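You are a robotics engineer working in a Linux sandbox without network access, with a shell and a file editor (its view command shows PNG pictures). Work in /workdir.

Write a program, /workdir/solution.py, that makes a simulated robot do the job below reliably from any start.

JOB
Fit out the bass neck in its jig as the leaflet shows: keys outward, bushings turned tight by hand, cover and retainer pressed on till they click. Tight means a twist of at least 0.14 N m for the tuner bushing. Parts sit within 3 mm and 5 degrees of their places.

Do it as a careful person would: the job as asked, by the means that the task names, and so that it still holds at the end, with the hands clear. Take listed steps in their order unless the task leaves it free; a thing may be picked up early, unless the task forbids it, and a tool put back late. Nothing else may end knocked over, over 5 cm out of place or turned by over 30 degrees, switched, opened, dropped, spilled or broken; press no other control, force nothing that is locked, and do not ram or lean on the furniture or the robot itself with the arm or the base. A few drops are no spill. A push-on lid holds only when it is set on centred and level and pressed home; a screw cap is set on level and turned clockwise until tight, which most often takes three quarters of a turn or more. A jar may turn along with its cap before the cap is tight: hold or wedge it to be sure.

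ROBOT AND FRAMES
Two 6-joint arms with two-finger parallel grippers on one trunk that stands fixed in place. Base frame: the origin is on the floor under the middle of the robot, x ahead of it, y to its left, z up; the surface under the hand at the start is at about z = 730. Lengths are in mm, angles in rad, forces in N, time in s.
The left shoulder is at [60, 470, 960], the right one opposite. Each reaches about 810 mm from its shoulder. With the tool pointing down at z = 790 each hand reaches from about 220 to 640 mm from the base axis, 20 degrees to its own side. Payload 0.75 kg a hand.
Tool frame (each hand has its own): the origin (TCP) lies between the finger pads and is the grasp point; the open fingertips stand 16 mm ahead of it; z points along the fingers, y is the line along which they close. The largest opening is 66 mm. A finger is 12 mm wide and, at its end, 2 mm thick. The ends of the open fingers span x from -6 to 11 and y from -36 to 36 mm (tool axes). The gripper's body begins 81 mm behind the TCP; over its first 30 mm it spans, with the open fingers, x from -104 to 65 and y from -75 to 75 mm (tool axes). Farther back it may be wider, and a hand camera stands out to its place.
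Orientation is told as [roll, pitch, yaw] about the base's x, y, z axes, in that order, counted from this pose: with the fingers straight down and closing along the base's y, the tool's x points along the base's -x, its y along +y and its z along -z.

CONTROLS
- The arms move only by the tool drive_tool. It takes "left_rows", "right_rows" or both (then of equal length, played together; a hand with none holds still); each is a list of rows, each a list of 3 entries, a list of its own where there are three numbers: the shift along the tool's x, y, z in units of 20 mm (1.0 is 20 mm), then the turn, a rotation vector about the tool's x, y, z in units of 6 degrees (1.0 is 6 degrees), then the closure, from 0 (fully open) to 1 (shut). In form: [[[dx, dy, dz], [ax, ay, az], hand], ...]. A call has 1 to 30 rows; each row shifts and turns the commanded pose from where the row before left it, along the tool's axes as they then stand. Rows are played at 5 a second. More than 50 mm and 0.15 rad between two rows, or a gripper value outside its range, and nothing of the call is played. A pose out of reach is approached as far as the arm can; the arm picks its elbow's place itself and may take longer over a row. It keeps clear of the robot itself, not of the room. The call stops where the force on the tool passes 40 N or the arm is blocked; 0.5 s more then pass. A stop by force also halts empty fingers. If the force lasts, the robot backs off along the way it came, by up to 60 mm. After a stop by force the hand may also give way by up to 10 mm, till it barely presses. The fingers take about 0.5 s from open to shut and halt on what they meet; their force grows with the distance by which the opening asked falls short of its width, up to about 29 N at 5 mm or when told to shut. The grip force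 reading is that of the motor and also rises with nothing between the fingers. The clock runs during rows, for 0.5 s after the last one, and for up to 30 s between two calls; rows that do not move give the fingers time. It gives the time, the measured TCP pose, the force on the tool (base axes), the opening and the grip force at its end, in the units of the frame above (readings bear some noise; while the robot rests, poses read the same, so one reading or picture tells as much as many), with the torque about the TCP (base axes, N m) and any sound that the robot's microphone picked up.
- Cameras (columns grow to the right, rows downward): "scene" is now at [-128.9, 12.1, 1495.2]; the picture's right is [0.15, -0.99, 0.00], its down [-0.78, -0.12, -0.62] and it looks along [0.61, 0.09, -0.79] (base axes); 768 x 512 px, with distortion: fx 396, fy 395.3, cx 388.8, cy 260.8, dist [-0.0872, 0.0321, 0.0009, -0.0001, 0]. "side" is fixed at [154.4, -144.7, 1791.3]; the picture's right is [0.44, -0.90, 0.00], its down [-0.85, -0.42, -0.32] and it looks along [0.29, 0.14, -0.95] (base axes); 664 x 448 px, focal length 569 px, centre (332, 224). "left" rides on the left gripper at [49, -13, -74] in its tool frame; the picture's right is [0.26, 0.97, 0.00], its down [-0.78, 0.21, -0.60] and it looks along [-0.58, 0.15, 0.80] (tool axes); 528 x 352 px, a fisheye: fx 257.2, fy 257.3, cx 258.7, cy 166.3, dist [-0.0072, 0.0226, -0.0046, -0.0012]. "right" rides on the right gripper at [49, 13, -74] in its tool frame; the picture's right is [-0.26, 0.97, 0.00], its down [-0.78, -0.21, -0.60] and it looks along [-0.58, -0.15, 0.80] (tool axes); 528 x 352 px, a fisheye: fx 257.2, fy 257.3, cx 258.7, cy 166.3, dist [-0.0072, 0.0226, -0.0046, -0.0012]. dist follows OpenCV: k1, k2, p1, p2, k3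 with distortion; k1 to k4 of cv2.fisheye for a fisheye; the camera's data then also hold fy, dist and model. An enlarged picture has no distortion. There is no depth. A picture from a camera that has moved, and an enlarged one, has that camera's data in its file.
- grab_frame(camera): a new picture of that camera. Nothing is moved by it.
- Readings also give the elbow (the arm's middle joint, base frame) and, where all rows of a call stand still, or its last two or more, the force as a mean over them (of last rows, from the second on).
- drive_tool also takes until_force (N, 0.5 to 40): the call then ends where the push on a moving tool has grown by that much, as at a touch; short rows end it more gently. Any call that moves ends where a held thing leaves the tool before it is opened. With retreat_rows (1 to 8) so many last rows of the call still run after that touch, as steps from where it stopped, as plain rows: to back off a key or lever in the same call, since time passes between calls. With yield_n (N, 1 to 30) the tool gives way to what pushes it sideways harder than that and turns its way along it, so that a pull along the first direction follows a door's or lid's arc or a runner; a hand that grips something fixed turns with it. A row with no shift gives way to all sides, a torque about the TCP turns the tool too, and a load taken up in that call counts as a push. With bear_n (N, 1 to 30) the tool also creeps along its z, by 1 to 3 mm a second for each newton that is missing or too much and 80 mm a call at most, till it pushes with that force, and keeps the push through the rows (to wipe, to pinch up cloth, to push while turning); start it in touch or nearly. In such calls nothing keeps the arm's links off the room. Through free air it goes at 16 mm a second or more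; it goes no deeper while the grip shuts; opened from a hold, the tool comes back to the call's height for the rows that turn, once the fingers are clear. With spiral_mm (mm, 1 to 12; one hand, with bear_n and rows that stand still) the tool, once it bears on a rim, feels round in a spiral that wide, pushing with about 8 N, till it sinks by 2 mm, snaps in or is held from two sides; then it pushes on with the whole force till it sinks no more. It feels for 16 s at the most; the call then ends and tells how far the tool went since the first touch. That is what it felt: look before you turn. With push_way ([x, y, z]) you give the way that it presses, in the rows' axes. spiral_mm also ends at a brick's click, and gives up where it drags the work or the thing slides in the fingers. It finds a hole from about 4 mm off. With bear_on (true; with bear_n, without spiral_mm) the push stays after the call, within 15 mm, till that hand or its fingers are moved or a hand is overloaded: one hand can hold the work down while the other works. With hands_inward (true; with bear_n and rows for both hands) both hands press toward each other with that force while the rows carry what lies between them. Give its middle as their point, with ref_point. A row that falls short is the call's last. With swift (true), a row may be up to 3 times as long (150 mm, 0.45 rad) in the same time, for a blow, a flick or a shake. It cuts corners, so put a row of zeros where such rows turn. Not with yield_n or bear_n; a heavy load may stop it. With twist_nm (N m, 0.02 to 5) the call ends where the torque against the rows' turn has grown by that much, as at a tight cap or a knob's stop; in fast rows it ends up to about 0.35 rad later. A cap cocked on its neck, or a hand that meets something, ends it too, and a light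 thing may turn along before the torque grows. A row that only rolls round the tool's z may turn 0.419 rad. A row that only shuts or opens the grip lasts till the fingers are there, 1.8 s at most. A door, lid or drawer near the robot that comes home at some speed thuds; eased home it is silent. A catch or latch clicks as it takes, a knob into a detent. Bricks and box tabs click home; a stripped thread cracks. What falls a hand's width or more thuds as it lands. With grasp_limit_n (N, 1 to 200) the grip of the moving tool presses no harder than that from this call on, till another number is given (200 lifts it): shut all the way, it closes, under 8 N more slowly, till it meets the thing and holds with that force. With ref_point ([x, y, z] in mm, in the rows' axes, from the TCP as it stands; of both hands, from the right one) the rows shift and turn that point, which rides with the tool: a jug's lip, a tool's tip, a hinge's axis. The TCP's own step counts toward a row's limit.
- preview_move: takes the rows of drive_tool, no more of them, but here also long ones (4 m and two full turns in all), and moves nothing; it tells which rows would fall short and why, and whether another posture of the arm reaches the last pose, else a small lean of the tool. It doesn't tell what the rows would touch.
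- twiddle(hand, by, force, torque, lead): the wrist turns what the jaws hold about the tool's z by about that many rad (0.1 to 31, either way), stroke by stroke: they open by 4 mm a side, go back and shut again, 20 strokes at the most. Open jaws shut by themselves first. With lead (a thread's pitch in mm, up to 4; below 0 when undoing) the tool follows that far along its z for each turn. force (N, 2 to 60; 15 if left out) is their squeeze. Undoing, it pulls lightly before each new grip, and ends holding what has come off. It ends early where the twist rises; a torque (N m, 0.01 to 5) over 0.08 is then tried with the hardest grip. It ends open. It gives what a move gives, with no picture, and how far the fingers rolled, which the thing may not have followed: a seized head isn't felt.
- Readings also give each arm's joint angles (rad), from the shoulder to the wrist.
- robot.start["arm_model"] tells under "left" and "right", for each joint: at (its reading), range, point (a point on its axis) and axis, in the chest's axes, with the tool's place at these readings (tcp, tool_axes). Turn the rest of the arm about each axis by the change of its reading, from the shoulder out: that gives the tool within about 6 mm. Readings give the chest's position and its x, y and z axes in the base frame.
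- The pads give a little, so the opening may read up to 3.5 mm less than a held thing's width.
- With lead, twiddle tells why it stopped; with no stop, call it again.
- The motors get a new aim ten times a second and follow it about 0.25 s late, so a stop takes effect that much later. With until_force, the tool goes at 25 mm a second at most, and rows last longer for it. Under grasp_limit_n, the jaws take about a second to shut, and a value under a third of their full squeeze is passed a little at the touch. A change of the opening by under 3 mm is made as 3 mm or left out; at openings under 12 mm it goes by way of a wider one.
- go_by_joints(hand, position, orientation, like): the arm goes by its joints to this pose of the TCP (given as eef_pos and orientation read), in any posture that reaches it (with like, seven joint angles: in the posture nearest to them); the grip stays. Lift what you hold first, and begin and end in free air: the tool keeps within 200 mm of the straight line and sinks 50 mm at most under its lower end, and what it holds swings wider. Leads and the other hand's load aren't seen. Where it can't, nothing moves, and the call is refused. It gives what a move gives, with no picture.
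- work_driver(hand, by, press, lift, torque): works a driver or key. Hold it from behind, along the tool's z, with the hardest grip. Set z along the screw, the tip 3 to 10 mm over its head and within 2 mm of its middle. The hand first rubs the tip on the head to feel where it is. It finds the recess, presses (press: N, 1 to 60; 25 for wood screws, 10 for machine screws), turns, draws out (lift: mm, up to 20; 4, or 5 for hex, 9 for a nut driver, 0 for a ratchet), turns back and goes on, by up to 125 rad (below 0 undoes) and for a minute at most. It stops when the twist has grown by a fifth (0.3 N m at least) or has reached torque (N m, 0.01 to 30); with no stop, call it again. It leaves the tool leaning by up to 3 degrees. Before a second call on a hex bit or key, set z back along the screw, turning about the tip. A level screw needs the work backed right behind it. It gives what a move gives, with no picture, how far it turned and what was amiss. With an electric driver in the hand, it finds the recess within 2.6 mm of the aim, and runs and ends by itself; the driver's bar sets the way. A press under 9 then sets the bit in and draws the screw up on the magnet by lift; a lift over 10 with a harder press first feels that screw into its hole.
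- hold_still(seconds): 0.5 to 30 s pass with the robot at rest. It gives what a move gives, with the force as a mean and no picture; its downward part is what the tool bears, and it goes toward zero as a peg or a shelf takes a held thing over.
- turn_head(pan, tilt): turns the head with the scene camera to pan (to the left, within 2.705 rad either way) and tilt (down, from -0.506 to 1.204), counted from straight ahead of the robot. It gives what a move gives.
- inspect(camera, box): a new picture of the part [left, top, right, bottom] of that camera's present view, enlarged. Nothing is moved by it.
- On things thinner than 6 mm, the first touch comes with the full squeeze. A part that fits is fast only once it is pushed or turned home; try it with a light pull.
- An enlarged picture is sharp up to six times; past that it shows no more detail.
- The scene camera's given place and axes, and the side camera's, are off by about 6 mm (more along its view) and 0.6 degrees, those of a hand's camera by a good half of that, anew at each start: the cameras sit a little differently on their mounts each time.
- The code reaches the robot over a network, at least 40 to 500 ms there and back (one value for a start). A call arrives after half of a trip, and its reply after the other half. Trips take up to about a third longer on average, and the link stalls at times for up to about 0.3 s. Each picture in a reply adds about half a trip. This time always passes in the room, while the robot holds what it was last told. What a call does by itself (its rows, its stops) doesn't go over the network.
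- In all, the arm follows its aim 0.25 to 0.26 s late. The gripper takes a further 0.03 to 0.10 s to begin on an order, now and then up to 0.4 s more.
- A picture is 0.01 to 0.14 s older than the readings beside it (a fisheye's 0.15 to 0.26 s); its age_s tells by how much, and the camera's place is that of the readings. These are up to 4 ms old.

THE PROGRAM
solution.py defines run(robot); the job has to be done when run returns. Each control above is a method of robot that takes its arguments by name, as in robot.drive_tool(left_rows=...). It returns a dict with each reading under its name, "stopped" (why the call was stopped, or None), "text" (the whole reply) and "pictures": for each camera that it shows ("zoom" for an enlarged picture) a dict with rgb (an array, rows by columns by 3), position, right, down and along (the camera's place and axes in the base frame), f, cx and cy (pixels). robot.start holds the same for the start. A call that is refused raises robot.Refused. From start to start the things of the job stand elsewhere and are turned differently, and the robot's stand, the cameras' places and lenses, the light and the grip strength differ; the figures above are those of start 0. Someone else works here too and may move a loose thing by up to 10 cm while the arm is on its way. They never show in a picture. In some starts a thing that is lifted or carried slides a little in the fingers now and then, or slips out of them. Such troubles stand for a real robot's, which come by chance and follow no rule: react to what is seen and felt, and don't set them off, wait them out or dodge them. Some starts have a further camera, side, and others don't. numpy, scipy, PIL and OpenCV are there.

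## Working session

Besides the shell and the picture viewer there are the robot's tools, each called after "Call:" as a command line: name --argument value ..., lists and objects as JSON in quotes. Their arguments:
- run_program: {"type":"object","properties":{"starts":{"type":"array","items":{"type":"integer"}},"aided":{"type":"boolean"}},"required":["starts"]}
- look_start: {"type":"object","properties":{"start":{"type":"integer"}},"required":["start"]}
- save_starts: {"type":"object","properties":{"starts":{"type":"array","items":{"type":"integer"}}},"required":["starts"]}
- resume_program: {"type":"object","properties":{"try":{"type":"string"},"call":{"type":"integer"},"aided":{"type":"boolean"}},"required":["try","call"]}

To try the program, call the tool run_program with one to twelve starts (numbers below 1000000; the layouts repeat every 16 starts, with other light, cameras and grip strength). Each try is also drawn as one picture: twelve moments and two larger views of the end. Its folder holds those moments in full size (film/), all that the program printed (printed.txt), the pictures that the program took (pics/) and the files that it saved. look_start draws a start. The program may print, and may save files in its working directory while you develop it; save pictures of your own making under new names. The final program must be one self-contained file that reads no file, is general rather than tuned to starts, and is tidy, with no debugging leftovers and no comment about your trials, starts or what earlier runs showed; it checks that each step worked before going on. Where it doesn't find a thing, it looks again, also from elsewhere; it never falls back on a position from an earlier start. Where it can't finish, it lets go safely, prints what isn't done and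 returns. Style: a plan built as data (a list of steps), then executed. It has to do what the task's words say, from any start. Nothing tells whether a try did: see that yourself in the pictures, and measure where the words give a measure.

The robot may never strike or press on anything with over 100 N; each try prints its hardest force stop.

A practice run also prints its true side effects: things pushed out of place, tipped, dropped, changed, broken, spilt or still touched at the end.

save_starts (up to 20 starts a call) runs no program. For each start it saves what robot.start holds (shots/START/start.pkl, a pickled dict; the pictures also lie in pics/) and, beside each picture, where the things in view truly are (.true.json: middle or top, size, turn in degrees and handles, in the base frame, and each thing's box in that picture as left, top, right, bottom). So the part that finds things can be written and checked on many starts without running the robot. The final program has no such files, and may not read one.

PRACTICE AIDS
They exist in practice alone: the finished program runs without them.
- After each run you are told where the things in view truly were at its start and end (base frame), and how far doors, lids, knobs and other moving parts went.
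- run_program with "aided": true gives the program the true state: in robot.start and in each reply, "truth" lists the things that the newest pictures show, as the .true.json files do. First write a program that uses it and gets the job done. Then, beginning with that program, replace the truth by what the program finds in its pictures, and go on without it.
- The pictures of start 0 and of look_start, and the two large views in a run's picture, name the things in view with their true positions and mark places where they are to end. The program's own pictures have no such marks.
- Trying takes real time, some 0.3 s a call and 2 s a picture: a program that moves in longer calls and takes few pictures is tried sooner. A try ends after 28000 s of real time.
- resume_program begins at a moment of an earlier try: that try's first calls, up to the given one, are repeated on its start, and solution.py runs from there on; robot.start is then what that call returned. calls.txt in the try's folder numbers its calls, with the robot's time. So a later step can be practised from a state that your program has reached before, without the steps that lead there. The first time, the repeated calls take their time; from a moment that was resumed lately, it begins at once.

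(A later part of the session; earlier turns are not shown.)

```bash
cd /workdir && cat src/e_parts.py src/f_belief.py src/g_arm.py
```

```text
# --------------------------------------------------------------------- parts
# The kit's frame has its origin on the mat under the middle of the neck as it is delivered,
# y along the neck toward its heel and x toward the jig.

TABLE_Z = -10.0
MAT = (-64.0, 457.0, -488.0, 348.0)
JIG_X, POCKET_Z, PLATE_Z, NECK_Z = 145.85, 12.0, 16.3, 27.0
HEAD_Z, SLOT_Z, BOARD_Z, NECK_BALANCE = 15.2, 21.7, 27.0, 22.0
FACE_Z = NECK_Z + HEAD_Z
HOLES = [(23.0, -200.3), (23.0, -252.3), (23.0, -304.3), (-23.0, -238.3), (-23.0, -290.3)]
NUT_Y, COVER_Y, RETAINER_XY = -123.0, -162.2, (-13.0, -200.3)
POST_TOP, WASHER_Z, TUBE_Z, HEX_Z, TAB_Z, PIN_Z = 51.5, 2.0, 10.5, 16.8, 6.5, 8.7
WASHER_PEGS = [(72.0, 6.0 + 56 * k) for k in range(5)]
BUSHING_PEGS = [(64.0, -392.2), (108.0, -448.2), (152.0, -392.2), (196.0, -448.2), (240.0, -392.2)]
NUT_TRAY, COVER_FRAME, RETAINER_BLOCK = (-8.0, -392.2), (-16.0, -448.2), (42.0, -448.2)
LEAFLET = np.vstack([ring(rectangle(266, 455, -436, -6), 0), ring(rectangle(418, 455, -436, -6), 268)])
UNSEEN = (0, 0, 0)


def around(centre, half_x, half_y, radius=0.0):
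    return rectangle(centre[0] - half_x, centre[0] + half_x, centre[1] - half_y, centre[1] + half_y, radius)


def hexagon(across):
    a = np.arange(6) * np.pi / 3
    return across / np.sqrt(3) * np.c_[np.cos(a), np.sin(a)]


def kit_shape():
    """The mat with its holders, the jig and the leaflet."""
    shape = Shape(2.5)
    shape.prism(rectangle(-120, 700, -1000, 900), TABLE_Z - 40, TABLE_Z, UNSEEN)
    shape.prism(rectangle(*MAT), TABLE_Z, 0, (0, 0, 0.3))
    shape.prism(rectangle(JIG_X - 37.6, JIG_X + 37.6, -188, 325, 6), 0, POCKET_Z, (0, 0, 0.4))
    shape.prism(rectangle(JIG_X - 45.9, JIG_X + 45.9, -330.2, -178.3, 6), 0, PLATE_Z, (0, 0, 1), 1)
    for x, y in HOLES:
        shape.mark(around((JIG_X + x, y - np.sign(x) * 2.5), 13.35, 15.85), PLATE_Z, bright=-1)
    shape.prism(rectangle(JIG_X - 32, JIG_X + 32, 270.3, 314.9), POCKET_Z, NECK_Z, (0.5, 0.5, 1))
    wall = np.array([[31.2, POCKET_Z], [38.1, POCKET_Z], [38.1, 40.4], [34.5, 40.4], [31.2, 36.4]])
    for s, ends in ((1, (312.2, 273.2)), (-1, (273.2, 312.2))):
        shape.loft(*[np.c_[JIG_X + s * wall[:, 0], np.full(5, y), wall[:, 1]] for y in ends])
    shape.prism(around(NUT_TRAY, 28.4, 8.95, 2), 0, 4.4, (0, 0, 1), 1)
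    shape.prism(around(COVER_FRAME, 7, 13.5, 1), 0, 9.3, UNSEEN)
    shape.prism(around(RETAINER_BLOCK, 6.95, 6.95, 2), 0, 9.3, (0, 0, 1), 1)
    for x, y in BUSHING_PEGS:
        shape.prism(circle(4.1, x, y, 12), 0, 7.9, (0, 0.5, 1), 1)
    for x, y in WASHER_PEGS:
        shape.prism(circle(7.2, x, y, 12), 0, 8, UNSEEN).prism(circle(5.05, x, y, 12), 8, 11.2, (0, 0, 1), 1)
    return shape.loft(*np.split(LEAFLET, 2), UNSEEN).done()


def neck_half_width(y):
    return 22.4 + 8.0 * (y + 119.9) / 449.2


def neck_shape():
    shape = Shape(2.5)
    tip = rounded([[-41.7, -310.5], [41.7, -331], [41.7, -179], [-41.7, -205.3]], 6)[:10]
    outline = np.vstack([tip, [[41.7, -179], [22.6, -145.3], [-22.6, -145.3], [-41.7, -205.3]]])
    shape.prism(outline, 0, HEAD_Z, (0, 0, 1))
    for x, y in HOLES:
        shape.mark(circle(7.33, x, y), HEAD_Z, bright=-1)
    shape.mark(circle(2.3, *RETAINER_XY, 12), HEAD_Z, bright=-1).mark(around((0, COVER_Y), 3.8, 9.35), HEAD_Z, bright=-1)
    shape.loft(ring(rectangle(-22.6, 22.6, -145.3, -126.1), HEAD_Z), ring(rectangle(-22.5, 22.5, -129, -126.1), 25), UNSEEN)
    shape.prism(rectangle(-22.5, 22.5, -145.3, -119.9), 0, HEAD_Z, UNSEEN)
    shape.prism(rectangle(-22.5, 22.5, -126.1, -119.9), HEAD_Z, SLOT_Z, UNSEEN)
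    shape.prism(np.array([[-22.3, -119.9], [22.3, -119.9], [30.3, 329.3], [-30.3, 329.3]]), 0, BOARD_Z, (0, 0, 0.4))
    for y in -120.1 + 635.4 * (1 - 2 ** (-np.arange(1, 22) / 12)):
        w = neck_half_width(y) - 1.5
        for s in (1, -1):
            shape.line((-w, y + 1.05 * s, BOARD_Z + 0.7), (w, y + 1.05 * s, BOARD_Z + 0.7), Z, Z, weight=0.4, bright=-s)
    return shape.done()


def tuner_shape():
    """Its origin is under the post; the key points along x."""
    def shaft(radius, x0, x1):
        return [np.c_[np.full(12, x), circle(radius, -11.4, 9, 12)] for x in (x0, x1)]

    key = np.array([[31.8, -6.6], [47, -15.1], [55.5, -12.1], [55.5, 12.1], [47, 15.1], [31.8, 6.6]]) - (0, 11.4)
    shape = Shape(1.5)
    shape.prism(circle(12.9, n=32), 0, 15, (0.3, 0.3, 1)).prism(rectangle(-12.8, 12.8, -17.9, -5.2, 2.5), 0, 15, (0.3, 0.3, 1))
    shape.prism(circle(6.8), 15, 18.7, (0.3, 0, 0.5)).prism(circle(4.6), 18.7, 40, (0, 1, 0))
    shape.prism(circle(3.6), 40, 47, UNSEEN).prism(circle(4.7), 47, 50.5, (0, 1, 0.5))
    shape.loft(ring(circle(4.7), 50.5), ring(circle(3.6), POST_TOP), (0, 0, 1))
    shape.loft(*shaft(4.2, 12, 16.7), (0, 0.5, 0.3)).loft(*shaft(2.5, 16.7, 33), (0, 0.5, 0))
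    return shape.prism(rounded(key, 3), 6.5, 11.4, (0.2, 0, 1)).done()


def washer_shape():
    shape = Shape(1.0).prism(circle(10.75, n=32), 0, 1.5, (0.3, 0, 0.5))
    shape.loft(ring(circle(10.75, n=32), 1.5), ring(circle(10.25, n=32), WASHER_Z), (0, 0, 1))
    return shape.mark(circle(6.3), WASHER_Z).done()


def bushing_shape():
    shape = Shape(1.0).prism(circle(5.9), 0, TUBE_Z, (0.5, 0.5, 0)).prism(hexagon(18.9), TUBE_Z, HEX_Z, (0.5, 0.3, 1))
    shape.prism(circle(9.3), HEX_Z, 17.4, (0, 0, 1))
    return shape.mark(circle(5.0), 17.4).mark(circle(5.0), 0, face=-Z).done()


def nut_shape():
    shape = Shape(1.0).prism(around((0, 0), 22.5, 2.5), 0, 9, (0.5, 0.5, 1))
    for x, side in itertools.product(np.arange(-2, 3) * 9.0, (1, -1)):
        shape.line((x + 0.7 * side, -2.5, 9), (x + 0.7 * side, 2.5, 9), Z, Z)
    return shape.done()


def cover_shape():
    """Its wide end points along y."""
    def outline(less):
        narrow, wide, half = 5.85 - less, 10.8 - less, 15.4 - less
        return rounded([[-narrow, -half], [narrow, -half], [wide, half], [-wide, half]], 2.5 - less)

    shape = Shape(1.0).prism(around((0, 0), 2.8, 8.4), 0, TAB_Z, (0.5, 0.5, 0))
    shape.prism(outline(0), TAB_Z, 9.7, (1, 0, 0.3))
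    return shape.loft(ring(outline(0), 9.7), ring(outline(0.6), 10.3), (0, 0, 0.7)).done()


def retainer_shape():
    shape = Shape(1.0).prism(circle(2.0, n=12), 0, PIN_Z, (0.5, 1, 0)).prism(circle(4.6, n=16), PIN_Z, 11.4, (0.7, 0.5, 0))
    shape.prism(circle(8.0), 11.4, 17.2, (1, 1, 0.5))
    return shape.loft(ring(circle(8.0), 17.2), ring(circle(7.0), 18.4), (0, 0, 1)).done()


def finger_shape(side):
    """One finger in the tool's frame, with the hand shut."""
    def section(x0, x1, y0, y1, z):
        return ring(rectangle(x0, x1, *sorted((side * y0, side * y1))), z)

    shape = Shape(1.5).loft(section(-21.7, 19.3, 5.5, 27, -40), section(-1.5, 8.9, 0, 0.7, 16), (0, 1, 1))
    return shape.loft(section(-29, 27, 7, 30, -81), section(-29, 27, 5.5, 27, -40), UNSEEN).done()


def palm_shape():
    """The gripper's body and its camera in the tool's frame, with some room round them."""
    shape = Shape(12).prism(rectangle(-108, 69, -79, 79), -200, -77)
    return shape.prism(rectangle(30, 72, -36, 36), -77, -63).done()


SHAPES = {"kit": kit_shape(), "neck": neck_shape(), "tuner": tuner_shape(), "washer": washer_shape(),
          "bushing": bushing_shape(), "nut": nut_shape(), "cover": cover_shape(), "retainer": retainer_shape(),
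          "finger": finger_shape(1), "thumb": finger_shape(-1), "palm": palm_shape()}
# -------------------------------------------------------------------- belief


class Belief:
    """Poses and errors, six numbers each, that are estimated together by a Kalman filter."""

    def __init__(self):
        self.values, self.slots, self.cov = {}, {}, np.zeros((0, 0))

    def __getitem__(self, key):
        return self.values[key]

    def set(self, key, value, cov):
        if key not in self.slots:
            self.slots[key] = slice(len(self.cov), len(self.cov) + 6)
            self.cov = np.pad(self.cov, (0, 6))
        self.values[key] = np.array(value, float)
        self.fade(key, 0.0, cov)

    def forget(self, key):
        gone = np.r_[self.slots.pop(key)]
        del self.values[key]
        self.cov = np.delete(np.delete(self.cov, gone, 0), gone, 1)
        self.slots = {key: slice(6 * k, 6 * k + 6) for k, key in enumerate(self.slots)}

    def fade(self, key, kept, cov):
        """Keep only a share of what is known about an entry, and add new doubt."""
        slot = self.slots[key]
        self.cov[slot] *= kept
        self.cov[:, slot] *= kept
        self.cov[slot, slot] += cov

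    def matrix(self, slopes):
        H = np.zeros((6, len(self.cov)))
        for key, slope in slopes.items():
            H[:, self.slots[key]] = slope
        return H

    def doubt(self, slopes):
        """The covariance of a twist that depends on the entries by these slopes."""
        H = self.matrix(slopes)
        return H @ self.cov @ H.T

    def learn(self, slopes, information, drive):
        H = self.matrix(slopes)
        gain = self.cov @ H.T @ np.linalg.inv(np.eye(6) + information @ H @ self.cov @ H.T)
        change = gain @ drive
        self.cov = self.cov - gain @ information @ H @ self.cov
        self.cov = (self.cov + self.cov.T) / 2
        for key, slot in self.slots.items():
            value = self.values[key]
            self.values[key] = nudged(value, change[slot]) if value.ndim == 2 else value + change[slot]
# ---------------------------------------------------------------------- arms

STIFFNESS = np.array([205.0, 205.0, 205.0, 150.0, 150.0, 150.0]) * 1000
OPENING, REACH = 66.0, 597.0
LOCAL_DOUBT = spread(0.25, 0.25, 0.08, 0.08)


class Trouble(Exception):
    """A step did not go as planned; lost is a part that is not where it was thought to be."""

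    def __init__(self, message, lost=None):
        super().__init__(message)
        self.lost = lost


def droop(hand, q):
    """How far the aim has to lead each joint to hold it, and how much more to move it."""
    T, axes, origins = chain(hand, q)
    weight = np.zeros(6)
    for mass, centre, n in ((0.8, origins[1:3].mean(0), 2), (0.9, origins[2:4].mean(0), 3),
                            (0.9, apply(T, (-8, 0, -115)), 6)):
        weight[:n] += (np.cross(centre - origins[:n], (0, 0, -9.81e-3 * mass)) * axes[:n]).sum(1)
    sag = np.array([0, -3, 0, 0, 0, 0]) - np.array([0, 2.65, 1.5, 6, 6, 0]) * weight
    friction = np.array([2.2, 10 + 1.2 * abs(weight[1]), 4.5, 2.5, 2.5, 2.5])
    return sag / 1000, friction / 1000


class Arm:
    """One arm. Poses are true ones in the kit's frame; aim is the robot's commanded pose."""

    def __init__(self, robot, hand, belief):
        self.robot, self.hand, self.belief = robot, hand, belief
        self.aim = tool_reading(robot.start, hand)
        self.q = joints_for(hand, self.aim)[0]
        self.trim = np.zeros(6)
        self.load = np.zeros(6)
        self.closure = self.phase = 0.0
        self.held, self.clicks = None, 0
        self.parked = self.synced = False
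        self.start_over(np.eye(4))
        self.read(robot.start)

    def read(self, reply):
        before, self.reply = self.q, reply
        self.q = joints_for(self.hand, tool_reading(reply, self.hand))[0]
        self.width = reply[self.hand + "_gripper_width"]
        self.force = np.array(reply.get(self.hand + "_mean force", reply[self.hand + "_ft_force"]))
        self.moment = np.array(reply[self.hand + "_moment"])
        for sound in re.findall(r"snap|click|pop", "".join(re.findall("heard.*", reply.get("text", "")))):
            self.clicks += -1 if sound == "pop" else 1
        kept = np.exp(-length(self.q - before) / 0.8)
        self.trim *= kept
        self.belief.values[self.hand, "local"] *= kept
        self.belief.fade((self.hand, "local"), kept, (1 - kept ** 2) * LOCAL_DOUBT)

    def start_over(self, base):
        """Take a rough pose of the robot's base; it and the arm's errors are yet to be learnt."""
        hand, A = self.hand, carry(apply(base, shoulder(self.hand)), base[:3, 3])
        self.belief.set((hand, "base"), base, A @ spread(9, 8, 0.15, 0.7) @ A.T)
        self.belief.set((hand, "joints"), np.zeros(6), np.diag([0.018, 0.008, 0.008, 0.055, 0.05, 0.05]) ** 2)
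        self.belief.set((hand, "mount"), mount(hand), spread(3.5, 3.5, 0.45, 0.45))
        self.belief.set((hand, "local"), np.zeros(6), LOCAL_DOUBT)
        self.oriented = False

    @property
    def base(self):
        return self.belief[self.hand, "base"]

    def heading(self, point):
        out = point - apply(self.base, shoulder(self.hand))
        return np.arctan2(out[1], out[0])

    def place_of(self, q):
        T = self.base @ chain(self.hand, q + self.belief[self.hand, "joints"])[0]
        return nudged(T, self.belief[self.hand, "local"])

    @property
    def tool(self):
        return self.place_of(self.q)

    def joints(self, T):
        """The joint readings at which the tool is truly at T."""
        q, stretch = joints_for(self.hand, inv(self.base) @ nudged(T, -self.belief[self.hand, "local"]))
        if stretch > REACH + 8:
            raise Trouble("a place is out of reach")
        return q - self.belief[self.hand, "joints"]

    def strain(self, T):
        """How awkward these tool poses are for the arm: 0 for easy, inf for out of reach."""
        T = inv(self.base) @ T
        q, stretch = joints_for(self.hand, T)
        q, room = q - self.belief[self.hand, "joints"], elbow_room(self.hand, T)
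        slack = np.minimum(q - JOINT_LOW, JOINT_HIGH - q).min(-1)
        cost = (np.maximum(0, 0.25 / (1 - (stretch / 606) ** 2) - 0.55) + (np.maximum(0, 0.35 - slack) / 0.35) ** 2
                + (np.maximum(0, 45 - room) / 25) ** 2 + 0.05 * q[..., 3] ** 2 + 0.03 * q[..., 5] ** 2)
        return np.where((stretch < REACH - 2) & (slack > 0) & (room > 15), cost, np.inf)

    def slopes(self, point):
        """How the tool's twist about a point depends on the entries of the belief."""
        base, hand = self.base, self.hand
        by_joints = jacobian(hand, self.q + self.belief[hand, "joints"], apply(inv(base), point))
        return {(hand, "base"): carry(base[:3, 3], point), (hand, "joints"): both(base[:3, :3]) @ by_joints,
                (hand, "local"): carry(self.tool[:3, 3], point)}

    def lead(self, q, way, wrench=0.0):
        """The aim that takes the joints to q from the given sides, exerting a wrench at the tool."""
        sag, friction = droop(self.hand, q)
        J = both(self.base[:3, :3]) @ jacobian(self.hand, q, chain(self.hand, q)[0][:3, 3])
        return chain(self.hand, q + sag + way * friction + self.trim + J.T @ (self.load + wrench) / STIFFNESS)[0]

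    def rows_to(self, aims):
        rows = []
        for aim in aims:
            step = inv(self.aim) @ aim
            shift, turn = step[:3, 3], rotvec(step[:3, :3])
            n = int(max(length(shift) / 49, length(turn) / 0.148)) + 1
            rows += [[(rot(-turn * k / n) @ shift / n / 20).tolist(), (turn / n / (6 * DEG)).tolist(), self.closure]
                     for k in range(n)]
            self.aim = aim
        return rows

    def play(self, aims, **options):
        """Play the rows through these aims; True if a stop that was asked for ended them."""
        rows = self.rows_to(aims)
        for k in range(0, len(rows), 30):
            self.read(self.robot.drive_tool(**{self.hand + "_rows": rows[k:k + 30]}, **options))
            why = self.reply["stopped"] or next((key for key in self.reply if "out of reach" in key), None)
            if why:
                self.aim, self.synced = tool_reading(self.reply, self.hand), False
                if "asked" not in why:
                    raise Trouble(why)
                self.aim = shifted(chain(self.hand, self.q + droop(self.hand, self.q)[0])[0], -3 * Z)
                return True
        return False

    def follow(self, path, wrench=0.0, width=None, **options):
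        """Go through these joint angles, one a row, and ease the joints.
        With a width, the fingers are set to it first, and the wrench ends with the path."""
        ways = np.clip(np.diff([self.q, *path], axis=0) / 0.001, -1, 1)
        aims = [self.lead(q, way, wrench) for q, way in zip(path, ways)]
        if width is not None:
            self.closure, wrench = float(np.clip(1 - width / OPENING, 0, 1)), 0.0
            aims.insert(0, self.aim)
        return self.play(aims + [aims[-1], self.lead(path[-1], 0.0, wrench)], **options)

    def line(self, T, step, start=None):
        """The joint angles along a straight move, with so many millimetres to a row."""
        start = self.tool if start is None else start
        twist = gap(start, T)
        n = int(max(length(twist[:3]) / step, length(twist[3:]) / min(0.12, step / 150))) + 1
        return [self.joints(nudged(start, k / n * twist)) for k in range(1, n + 1)]

    def raised(self, T, height, pull=0.0):
        """The joint angles for T lifted by a height and drawn in by a pull, or more where the arm is too short."""
        T = shifted(T, height * Z)
        out = apply(T, -HAND * Z) - apply(self.base, shoulder(self.hand))
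        pull = max(pull, (length(out) - REACH + 10) * (height > 0))
        q = self.joints(shifted(T, -unit(out) * pull))
        return np.clip(q, JOINT_LOW, JOINT_HIGH) if height > 0 or pull else q

    def paced(self, corners, step):
        """Joint angles, one a row, along a way through these, with a gentle start and end."""
        dense = np.vstack([np.linspace(a, b, 8, endpoint=False) for a, b in zip(corners, corners[1:])] + [corners[-1]])
        poses = [chain(self.hand, q)[0] for q in dense]
        rows = np.cumsum([0] + [max(length(twist[:3]) / step, length(twist[3:]) / min(0.135, step / 200)) + 1e-6
                                for twist in map(gap, poses, poses[1:])])
        counts = np.arange(1, int(rows[-1]) + 4)
        marks = np.cumsum(np.minimum(2.6, np.minimum(counts, counts[::-1])))
        return np.array([np.interp(marks / marks[-1] * rows[-1], rows, angles) for angles in dense.T]).T

    def move(self, T, step=15.0, **options):
        """Go straight to T, aiming a little past it in height because the joints stop short."""
        past = np.clip((T[2, 3] - self.tool[2, 3]) / 8, -1.0, 1.0)
        self.follow(self.line(shifted(T, past * Z), step), **options)

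    def settle(self, T, tolerance=0.7, tries=5, point=(0, 0, 0)):
        """Get a point of the tool to its place at T, by short runs from above that unstick the joints."""
        q = self.joints(T)
        inward = unit((apply(self.base, shoulder(self.hand)) - T[:3, 3]) * (1, 1, 0))
        back = self.joints(shifted(T, 5 * inward + 4 * np.cross(Z, inward) + 8 * Z))
        for n in range(tries + 1):
            miss = apply(T, point) - apply(self.tool, point)
            if n == tries or (length(miss * (1, 1, 0.5)) < tolerance and length(gap(self.tool, T)[3:]) < 0.02):
                return length(miss[:2])
            self.follow([back + (q - back) * share for share in (0, 0.35, 0.7, 1)])
            self.trim += np.clip(q - self.q, -0.01, 0.01) / (n + 1.7)

    def stir(self, T, radius, wrench):
        """Spiral out from T and back in the level plane while exerting a wrench."""
        self.phase += 2.4
        shares = (0.4, 0.6, 0.8, 1, 1, 1, 0.8, 0.6, 0.4, 0.2, 0)
        self.follow([self.joints(shifted(T, radius * share * rz(self.phase + 1.3 * k) @ X))
                     for k, share in enumerate(shares)], wrench)

    def wiggle(self, T, radius, wrench):
        """Go to and fro across T in the level plane, on ever new lines, while exerting a wrench."""
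        self.phase += 0.7
        tips = [radius * rz(self.phase + 2.75 * k) @ X for k in range(7)] + [np.zeros(3)]
        self.follow([self.joints(shifted(T, tip)) for tip in np.repeat(tips, 2, 0)], wrench)

    def grip(self, width, force=200):
        """Open or close the fingers where the arm stands."""
        self.closure = float(np.clip(1 - width / OPENING, 0, 1))
        self.play([self.aim] * (3 if width else 5), grasp_limit_n=force)

    def jump(self, T):
        """Go by the joints to T, which also makes the commanded pose known exactly."""
        aim = self.lead(self.joints(T), 0.0)
        angles = Rotation.from_matrix(aim[:3, :3] @ DOWN).as_euler("xyz")
        self.read(self.robot.go_by_joints(hand=self.hand, position=aim[:3, 3].tolist(), orientation=angles.tolist()))
        self.aim, self.synced = aim, True
```

```bash
cd /workdir && cat src/h_cell.py src/i_plan.py
```

```text
# ------------------------------------------------------------ the workplace

PARKING = {"left": tool_at((300, 600, 950), 0.3), "right": tool_at((300, -640, 950), -0.3)}
LANDMARKS = {"left": np.array([JIG_X - 60, 270, 20]), "right": np.array([JIG_X, -270, 16])}
# Ways to cross the table: at least so high, and drawn in so far toward the shoulder.
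DETOURS = ((-50, 0), (70, 0), (100, 0), (100, 70), (140, 0), (140, 70), (140, 140), (200, 0), (200, 70), (200, 140), (280, 0), (280, 100))
ASTRAY = spread(2.2, 1.5, 0.2, 0.4)
STANCES = ((130, 0, 0), (100, 30, 10), (80, -60, 0), (70, -30, 40), (70, 60, 35), (70, 90, -10), (80, -90, 20))


def fingers_at(width):
    """Each finger's shape with its pose in the tool's frame."""
    return [(SHAPES["finger"], at(0, width / 2, 0)), (SHAPES["thumb"], at(0, -width / 2, 0))]


def hand_at(width):
    return fingers_at(width) + [(SHAPES["palm"], np.eye(4))]


def room_between(one, T, two, U, cap):
    """About how far apart two shapes are at these poses, if less than cap."""
    if length(apply(T, one.middle) - apply(U, two.middle)) > one.radius + two.radius + cap:
        return cap
    relative = inv(U) @ T
    cap = two.clearance(apply(relative, one.corners), cap).min()
    return one.clearance(apply(inv(relative), two.corners), cap).min()


class Thing:
    """Something whose pose the belief holds: in the kit's frame, or in that of the hand that has it."""

    def __init__(self, kind, belief, T, cov):
        self.kind, self.shape, self.belief = kind, SHAPES[kind], belief
        self.fitted = self.sure = False
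        self.put(T, cov)

    def put(self, T, cov, holder=None):
        self.holder = holder
        self.belief.set(self, T, cov)

    @property
    def T(self):
        return self.holder.tool @ self.belief[self] if self.holder else self.belief[self]

    @property
    def centre(self):
        return apply(self.T, self.shape.middle)


class Cell:
    """The robot with what it knows of the kit."""

    def __init__(self, robot):
        self.robot, self.belief = robot, Belief()
        self.arms = {hand: Arm(robot, hand, self.belief) for hand in SIDE}
        self.kit = Thing("kit", self.belief, np.eye(4), spread(0.03, 0.03, 0.01, 0.01))
        self.things, self.kit_place = [self.kit], None

    @property
    def clicks(self):
        """How many parts have been heard to click in, and not to pop out again."""
        return sum(arm.clicks for arm in self.arms.values())

    def parts(self, kind, fitted=False):
        return [thing for thing in self.things if thing.kind == kind and thing.fitted == fitted]

    def room(self, tool, width, own=None, carried=False, cap=25.0):
        """How near a hand comes to anything but its own part, which it may be carrying."""
        movers = hand_at(width) + ([(own.shape, self.belief[own])] if carried else [])
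        for thing in self.things:
            if thing is not own:
                T = thing.T
                for shape, place in movers:
                    cap = room_between(shape, tool @ place, thing.shape, T, cap)
        return cap

    def roomy(self, places, part):
        """The poses of those level places that have room for a part."""
        probes = np.vstack([ring(circle(r, n=16), h) for r in (1.0, 12.0, 24.0) for h in (8.0, 25.0)])
        return [at(*place) for place in places
                if all(thing.shape.clearance(apply(inv(thing.T), probes + place), 8.0).min() > 6
                       for thing in self.things if thing is not part)]

    def travel(self, arm, T, step=45.0):
        """Take a hand to T by the lowest way that is clear, after the other has made room."""
        for other in self.arms.values():
            if other is not arm and not other.parked:
                self.park(other)
        self.cross(arm, T, step)
        arm.parked = False

    def park(self, arm):
        if self.kit_place is not None:
            self.cross(arm, arm.base @ PARKING[arm.hand])
        arm.jump(arm.base @ PARKING[arm.hand])
        arm.parked = True

    def park_both(self):
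        for arm in self.arms.values():
            if not arm.parked:
                self.park(arm)

    def allow_drift(self, size):
        """The mat and what is fitted may have crept by about so many millimetres."""
        for arm in self.arms.values():
            self.belief.fade((arm.hand, "base"), 1.0, about(np.zeros(3), arm.base, np.array([1, 1, 0.1, 0, 0, 0.1]) * size))
        for thing in self.things:
            if thing.fitted:
                self.belief.fade(thing, 1.0, spread(0.15, 0.1, 0.02, 0.03))

    def cross(self, arm, T, step=45.0):
        def room(tool):
            return self.room(tool, arm.width, arm.held, bool(arm.held))

        ends = [arm.tool, T]
        least = [room(end) - 1.0 for end in ends]
        rises = [next((h for h in range(0, 60, 8) if room(shifted(end, h * Z)) > 14), 60) for end in ends]
        near = length(gap(*ends) * (1, 1, 0, 100, 100, 100)) < 8
        best = (-np.inf, None)
        for level, pull in DETOURS:
            first, last = [arm.raised(end, max(rise * (not near), level - end[2, 3])) for end, rise in zip(ends, rises)]
            inner = [arm.raised(arm.place_of(first + share * (last - first)), 0.0, pull) for share in (0.25, 0.75) if pull]
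            corners, spare = [arm.q, first, *inner, last, arm.joints(T)], np.inf
            for tool in map(arm.place_of, arm.paced(corners, 20.0)):
                need = min([20.0] + [start + 0.15 * length(tool[:3, 3] - end[:3, 3]) for start, end in zip(least, ends)])
                spare = min(spare, room(tool) - need, elbow_room(arm.hand, inv(arm.base) @ tool) - 12)
                if spare < best[0] + 0.5:
                    break
            else:
                best = (spare, corners)
            if spare >= 0:
                break
        arm.follow(arm.paced(best[1], step))
        if not arm.synced:
            arm.jump(T)

    def easiest(self, arms, poses_for, fits):
        """The arm and pose that cost least, of those that pass a test; poses_for gives an arm's poses and costs."""
        options = []
        for arm in arms:
            poses, costs = poses_for(arm)
            options += [(cost, arm, T) for T, cost in zip(poses, costs + arm.strain(poses) + arm.parked) if cost < np.inf]
        for _, arm, T in sorted(options, key=lambda option: option[0]):
            if fits(T):
                return arm, T
        raise Trouble("a place is out of reach")

    def vantage(self, target, distance=60.0, swing=0.0, tilt=-10.0, arms=None, lowest=0.0):
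        """An arm and a clear pose from which its camera looks at a point, if possible swung and tilted so."""
        def poses_for(arm):
            grid = np.array(list(itertools.product(range(-90, 91, 15), range(-30, 56, 5), (0, 30, 70))))
            poses = [tool_at(target, arm.heading(target) + a * DEG, b * DEG) @ at(20 + 0.4 * (distance + c), 0, -distance - c)
                     for a, b, c in grid]
            return np.array(poses), (((grid - (swing, tilt, 0)) / (30, 15, 25)) ** 2).sum(1)

        return self.easiest(arms or self.arms.values(), poses_for,
                            lambda T: self.room(shifted(T, -lowest * Z), OPENING) > 18)

    def hand_view(self, arm, target, size):
        """A picture from a hand's camera: so many pixels round a target, enlarged, or with no size, all."""
        if size is None:
            reply = self.robot.grab_frame(camera=arm.hand)
        else:
            whole = View(self.robot.start["pictures"][arm.hand])
            whole.T = arm.tool @ self.belief[arm.hand, "mount"]
            middle = np.clip(whole.project(target), size / 2, whole.size - size / 2)
            box = np.r_[middle - size / 2, middle + size / 2].round().astype(int)
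            reply = self.robot.inspect(camera=arm.hand, box=box.tolist())
        return self.placed(View(next(iter(reply["pictures"].values()))), arm)

    def placed(self, view, arm):
        nominal = chain(arm.hand, arm.q)[0] @ mount(arm.hand)
        view.arm, view.turn = arm, pose(nominal[:3, :3].T @ view.T[:3, :3])
        self.aim_view(view)
        return view

    def aim_view(self, view):
        """Give a hand's picture its best known pose and blank out the fingers."""
        arm = view.arm
        view.T = arm.tool @ self.belief[arm.hand, "mount"] @ view.turn
        view.blind[:] = 0
        for shape, place in fingers_at(arm.width):
            for _, _, corners in shape.solids:
                view.blank(apply(arm.tool @ place, corners))

    def seen_slopes(self, view, thing):
        """How the place at which a view shows a thing depends on the entries of the belief."""
        arm, point = view.arm, thing.T[:3, 3]
        slopes = {thing: both(thing.holder.tool[:3, :3]) if thing.holder else np.eye(6),
                  (arm.hand, "mount"): -carry(view.eye, point) @ both(arm.tool[:3, :3])}
        for mover, sign in ((arm, -1), (thing.holder, 1)):
            for key, slope in (mover.slopes(point) if mover else {}).items():
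                slopes[key] = slopes.get(key, 0) + sign * slope
        return slopes

    def measure(self, view, thing, least=0.4, slide=None, shape=None, slider=None):
        """Look for a thing where it is expected, and learn from it. If it fits badly there, look as far off
        as it, or another entry of the belief, may have slid."""
        slopes, prior, slider = self.seen_slopes(view, thing), thing.T, slider or thing
        cov = self.belief.doubt(slopes) + spread(0.03, 0.03, 0.01, 0.01)
        others = [(other.shape, other.T) for other in self.things if other is not thing]
        fit = match(view, shape or thing.shape, prior, cov, others)
        if slide is not None and fit.score < 0.85 and (slider is thing or fit.span > 350):
            wider = cov + slopes[slider] @ slide @ slopes[slider].T
            other = match(view, thing.shape, prior, wider, others)
            if other.score > (max(least, fit.score + 0.07) if slider is thing else max(0.72, fit.score + 0.12)):
                fit, cov = other, wider
                self.belief.fade(slider, 1.0, slide)
        fit.found = fit.score > least and fit.span > 120
        if fit.found:
            ray, error = np.r_[fit.T[:3, 3] - view.eye, 0, 0, 0], 0.15 / thing.shape.radius
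            trust = np.linalg.inv(np.eye(6) + fit.information @ (np.outer(ray, ray) + np.diag([0, 0, 0, 9, 9, 1])) * error ** 2)
            drive = (fit.information + np.linalg.inv(3 * cov)) @ gap(prior, fit.T)
            self.belief.learn(slopes, trust @ fit.information, trust @ drive)
            self.aim_view(view)
        return fit

    def bearings(self, arm, target, size=220, but=None):
        """Take a picture toward a point and learn from the fixed things in it where the hand is."""
        view = self.hand_view(arm, target, size)
        doubt = ASTRAY
        for thing in self.things:
            near = thing.kind == "tuner" and thing.fitted and length((thing.T[:3, 3] - target)[:2]) < 20
            if (near or thing.kind in ("kit", "neck")) and thing is not but:
                fit = self.measure(view, thing, 0.55, None if near else doubt, slider=(arm.hand, "local"))
                doubt = None if fit.score > 0.75 and fit.span > 350 else doubt
        return view

    def look(self, arm, target, part, slide=None, size=220):
        """Whether a picture toward a point shows the part."""
        view = self.bearings(arm, target, size, part)
        return self.measure(view, part, 0.55 if part.kind == "neck" else 0.4, slide).found

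    def face(self, target, *stance, arms=None):
        """Take a hand to a vantage on a point."""
        arm, T = self.vantage(target, *stance, arms=arms)
        arm.closure = 0.0
        self.travel(arm, T)
        return arm

    def visit(self, target, *stance, arms=None, size=220):
        return self.bearings(self.face(target, *stance, arms=arms), target, size)

    def measure_fingers(self, arm):
        """Learn from the open fingers how the camera sits on the hand."""
        shape = joined(fingers_at(arm.width))
        view = self.hand_view(arm, apply(arm.tool, (2, 0, 0)), 264)
        view.T, view.blind[:] = self.belief[arm.hand, "mount"] @ view.turn, 0
        slopes = {(arm.hand, "mount"): -carry(view.eye, np.zeros(3))}
        cov = self.belief.doubt(slopes)
        fit = max((refine(view, shape, at(*shift), np.eye(4), cov, blurs=(8.0, 4.0, 2.0, 1.0))
                   for shift in itertools.product((-3.5, 0, 3.5), repeat=3)), key=lambda fit: fit.score)
        self.belief.learn(slopes, fit.information, (fit.information + np.linalg.inv(cov)) @ gap(np.eye(4), fit.T))

    def orient(self, arm):
        """Learn an arm's errors by looking at the jig and the neck from many sides."""
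        scene = joined([(thing.shape, thing.T) for thing in self.things if thing.kind in ("kit", "neck")])
        target, found = LANDMARKS[arm.hand], []
        arm.start_over(inv(self.kit_place))
        arm.grip(OPENING)
        self.measure_fingers(arm)
        for stance in STANCES:
            self.face(target, *stance, arms=[arm])
            view = self.hand_view(arm, target, None if sum(found) < 2 else 340)
            found.append(self.measure(view, self.kit, 0.55, shape=scene).found)
            if found.count(False) > 2:
                raise Trouble(f"the {arm.hand} hand's camera does not make out the jig")
        arm.oriented = True
# ------------------------------------------------------------------ regrasping

TIP = np.array([3.7, 0.0, 16.0])
TURNS = np.arange(24) * 15 * DEG


def across(turns):
    return [np.array([np.cos(a), np.sin(a), 0.0]) for a in turns]


class Pinch:
    """Two faces to hold a part by: their middle, the line across them, and how far the tips pass."""

    def __init__(self, point, axis, width, depth, cost=0.0, corner=False):
        self.point, self.axis, self.width = np.array(point, float), axis, width
        self.depth, self.cost, self.corner = depth, cost, corner

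    def turned(self, S):
        return Pinch(apply(S, self.point), apply(S, self.axis), self.width, self.depth, self.cost, self.corner)

    def tools(self):
        """The tool poses, in the part's frame, that make this pinch."""
        first = unit(np.cross(self.axis, np.cross(self.axis, Z if abs(self.axis[2]) < 0.9 else X)))
        for angle in np.arange(72) * 5 * DEG:
            z = rot(angle * self.axis) @ first
            R = np.c_[np.cross(self.axis, z), self.axis, z]
            if self.corner:
                down = R.T @ Z * np.sign(z[2])
                contact = TIP + 4.6 * X * np.clip(down[0] / 0.2, -1, 1) - self.depth * down
            else:
                contact = TIP - self.depth * Z
            yield pose(R, self.point - R @ contact)


def resting(shape, up):
    """The pose of a shape that rests on the plane z = 0 with this direction of its own upward."""
    up = unit(np.array(up, float))
    R = rot(unit(np.cross(up, Z) + 1e-9 * X) * angle_between(up, Z))
    return pose(R, -(R @ shape.middle) * (1, 1, 0) - Z * (shape.corners @ up).min())


class Kind:
    """How parts of one kind lie and can be held. Stands are the upward directions with which they can be
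    set down, lies those in which they may be found. They look the same after 1/folds of a turn,
    and may be let fall by drop."""

    def __init__(self, name, count, stands, lies, pinches, folds=1, drop=0.0):
        self.shape, self.count, self.lies = SHAPES[name], count, lies
        self.pinches, self.folds, self.drop = pinches, folds, drop
        self.rests = [at(0, 0, 0, turn) @ resting(self.shape, up) for up in stands
                      for turn in (TURNS[:len(TURNS) // folds] if abs(up[2]) == 1 else TURNS)]

    def grips(self):
        """All tool poses round the part at which only the pads touch it, with their pinches."""
        grips = [(G, pinch) for pinch in self.pinches for G in pinch.tools()
                 if all(room_between(shape, G @ place, self.shape, np.eye(4), 1.0) > 0
                        for shape, place in hand_at(pinch.width + 1.5 + 30 * abs(pinch.axis[2])))]
        turns = [at(0, 0, 0, 2 * np.pi * k / self.folds) for k in range(self.folds)]
        return (np.array([S @ G for S in turns for G, _ in grips]),
                [pinch.turned(S) for S in turns for _, pinch in grips])


KINDS = {
    "neck": Kind("neck", 1, [], [Z], [Pinch((0, NECK_BALANCE, 17), side * ry(roll * DEG) @ X, 50.8, 8, abs(roll) / 5)
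                                      for side in (1, -1) for roll in (0, 4, 8, -4, -8)]),
    "tuner": Kind("tuner", 5, [Z], [Z, (0.11, 0.92, -0.37), (-0.21, -0.95, -0.22), (-0.2, -0.98, 0), (0.14, 0.99, 0),
                                    (0.99, 0, -0.11), (-0.61, 0, -0.79)],
                  [Pinch((0, 0, 33), axis, 9.2, 8) for axis in across(TURNS)]),
    "washer": Kind("washer", 5, [Z], [Z],
                   [Pinch((0, 0, 1), Y, 21.5, 3.5, 0, True), Pinch((0, 0, 1), Y, 21.5, 0.8, 0.5, True)], 24, 3.5),
    "bushing": Kind("bushing", 5, [Z, Y], [Z, -Z, Y, (0, 0.95, 0.32)],
                    [Pinch((0, 0, 13.6), Y, 18.9, 2.0, 0, True), Pinch((0, 0, 13.6), X, 21.5, 3.5, 1.0),
                     Pinch((0, 0, 4.5), X, 11.8, 3.0, 0.5)], 6),
    "nut": Kind("nut", 1, [Z, Y, -Y], [Z, -Z, Y, -Y],
                [Pinch((0, 0, 7), Y, 5, 1.5, 0, True), Pinch((0, 0, 5.5), X, 45.3, 2, 0.3, True)], 2, 1.0),
    "cover": Kind("cover", 1, [Z, X, -X], [Z, -Z, (0.83, 0.13, 0.54), (-0.83, 0.13, 0.54), (0.65, 0, 0.76), (-0.65, 0, 0.76),
                                           (0.99, 0.16, 0), (-0.99, 0.16, 0)],
                  [Pinch((0, 0, 8.4), side * axis, width, depth, cost, True) for side in (1, -1)
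                   for axis, width, depth, cost in ((Y, 30.8, 2.2, 0), (Y, 30.8, 1.2, 0.7), (X, 18.3, 2.2, 1.5))], 1, 2.5),
    "retainer": Kind("retainer", 1, [Z, X], [Z, -Z, X, (0.88, 0, 0.47)], [Pinch((0, 0, 14.3), Y, 16, 3.0, 0, True)], 24, 1.0),
}
PALM_CORNERS = np.vstack([np.c_[corners, np.ones(8)] for _, _, corners in SHAPES["palm"].solids])


def tip_corners(width):
    return np.array([[x, y, TIP[2]] for x in (-1.5, 8.9) for y in (-width / 2, width / 2)])


class Carry:
    """One hand takes a part by a grip and sets it down at a pose."""

    def __init__(self, arm, grip, pinch, goal, final):
        self.arm, self.grip, self.pinch, self.goal, self.final = arm, grip, pinch, goal, final


class Planner:
    """Finds the cheapest chain of carries that brings a part to one of its goals."""

    def __init__(self, cell, part):
        self.cell, self.part, self.kind = cell, part, KINDS[part.kind]
        self.grips, self.pinches = self.kind.grips
        self.arms = list(cell.arms.values())
        self.extra = np.array([pinch.cost for pinch in self.pinches])
        self.tips = np.array([apply(G, tip_corners(pinch.width)) for G, pinch in zip(self.grips, self.pinches)])

    def heights(self, points, floor):
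        """How far points are above a level floor, or with none given, from whatever stands there."""
        if floor is not None:
            return points[..., 2] - floor
        flat = points.reshape(-1, 3)
        return np.min([thing.shape.clearance(apply(inv(thing.T), flat), 0.0) for thing in self.cell.things
                       if thing is not self.part and length(thing.centre - flat[0]) < thing.shape.radius + 70],
                      0).reshape(points.shape[:2])

    def costs(self, T, floor=None):
        """For each hand and grip, how awkward it is to take the part at T, and to leave it there."""
        slant = np.arccos(np.clip(-self.grips[:, :3, 2] @ T[2, :3], -1, 1))
        low = (T[2] @ self.grips @ PALM_CORNERS.T).min(1)
        upright = np.flatnonzero((slant < 62 * DEG) & (low > TABLE_Z))
        costs = np.full((2, 2, len(self.grips)), np.inf, np.float32)
        if len(upright):
            tools, tips = T @ self.grips[upright], apply(T, self.tips[upright])
            plain = [1 + (slant[upright] / (40 * DEG)) ** 2 + arm.strain(tools) + self.extra[upright] for arm in self.arms]
            for table, rise in zip(costs, (0.0, self.kind.drop)):
                table[:, upright] = np.where(self.heights(tips + rise * Z, floor).min(1) > -0.3, plain, np.inf)
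        return costs.reshape(2, -1)

    def crowding(self, T, index, drop):
        """The cost of what stands near a grip on the part at T."""
        index %= len(self.grips)
        tool, width = T @ self.grips[index], self.pinches[index].width
        if min(self.cell.room(shifted(tool, drop * Z), opening, self.part, cap=1.0) for opening in (width, width + 6)) < -0.4:
            return np.inf
        room = self.cell.room(shifted(tool, 8 * Z), width + 10, self.part, cap=7.0)
        return np.inf if room < 1 else (1 - room / 7) ** 2 * 2

    def spots(self):
        """Level places where the part may be set down on its way."""
        places = [(x, y, z) for x, z in ((JIG_X, POCKET_Z), (66, 0), (0, 0)) for y in range(-300, 101, 40) if z == 0 or y > -140]
        return self.cell.roomy(places, self.part)

    def plan(self, goals):
        """The first carry of the best chain."""
        part, count = self.part, len(self.grips)
        places = [part.T, *goals]
        table = [self.costs(T) for T in places]
        cost, chain = self.search(places, np.array(table), len(goals), 1, 1)
        if cost > 7:
            for spot, rest in itertools.product(self.spots(), self.kind.rests):
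                places.append(spot @ rest)
                table.append(self.costs(places[-1], spot[2, 3]))
            longer = self.search(places, np.array(table), len(goals), 2, 5)
            chain = longer[1] if longer[0] + 1 < cost else chain
        if chain is None:
            raise Trouble(f"no way is seen to carry the {part.kind}")
        (_, taken), (place, left) = chain[:2]
        grip = self.grips[taken % count]
        return Carry(self.arms[taken // count], grip, self.pinches[taken % count],
                     places[place] @ self.grips[left % count] @ inv(grip), place <= len(goals))

    def search(self, places, table, goals, fewest, most):
        """The cost and the (place, grip) pairs of the cheapest of the shortest chains of carries.
        What stands around is checked as needed."""
        take, leave = table.transpose(1, 0, 2)
        alike, checked = np.arange(take.shape[1]).reshape(2, self.kind.folds, -1), set()
        for _ in range(400):
            to_go = [np.where((np.arange(len(places)) - 1) % len(places) < goals, 0, np.inf)]
            held = []
            while len(held) < fewest or to_go[-1][0] == np.inf:
                ends = np.flatnonzero(np.isfinite(to_go[-1]))
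                if len(held) == most or not len(ends):
                    return np.inf, None
                best = (leave[ends] + to_go[-1][ends, None]).min(0)[alike].min(1, keepdims=True)
                held.append(np.broadcast_to(best, alike.shape).ravel())
                useful = np.flatnonzero(np.isfinite(held[-1]))
                to_go.append((take[:, useful] + held[-1][useful]).min(1, initial=np.inf))
            chain, place = [], 0
            for holding, rest in zip(held[::-1], to_go[-2::-1]):
                grip = np.argmin(take[place] + holding)
                hand, _, k = np.unravel_index(grip, alike.shape)
                same = alike[hand, :, k]
                end, fold = divmod(np.argmin(leave[:, same] + rest[:, None]), len(same))
                chain += [(place, grip), (end, same[fold])]
                place = end
            fresh = {(k % 2, *pair) for k, pair in enumerate(chain)} - checked
            if not fresh:
                return to_go[-1][0], chain
            for leaving, place, grip in fresh:
                (take, leave)[leaving][place, grip] += self.crowding(places[place], grip, self.kind.drop * leaving)
            checked |= fresh
        return np.inf, None
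```

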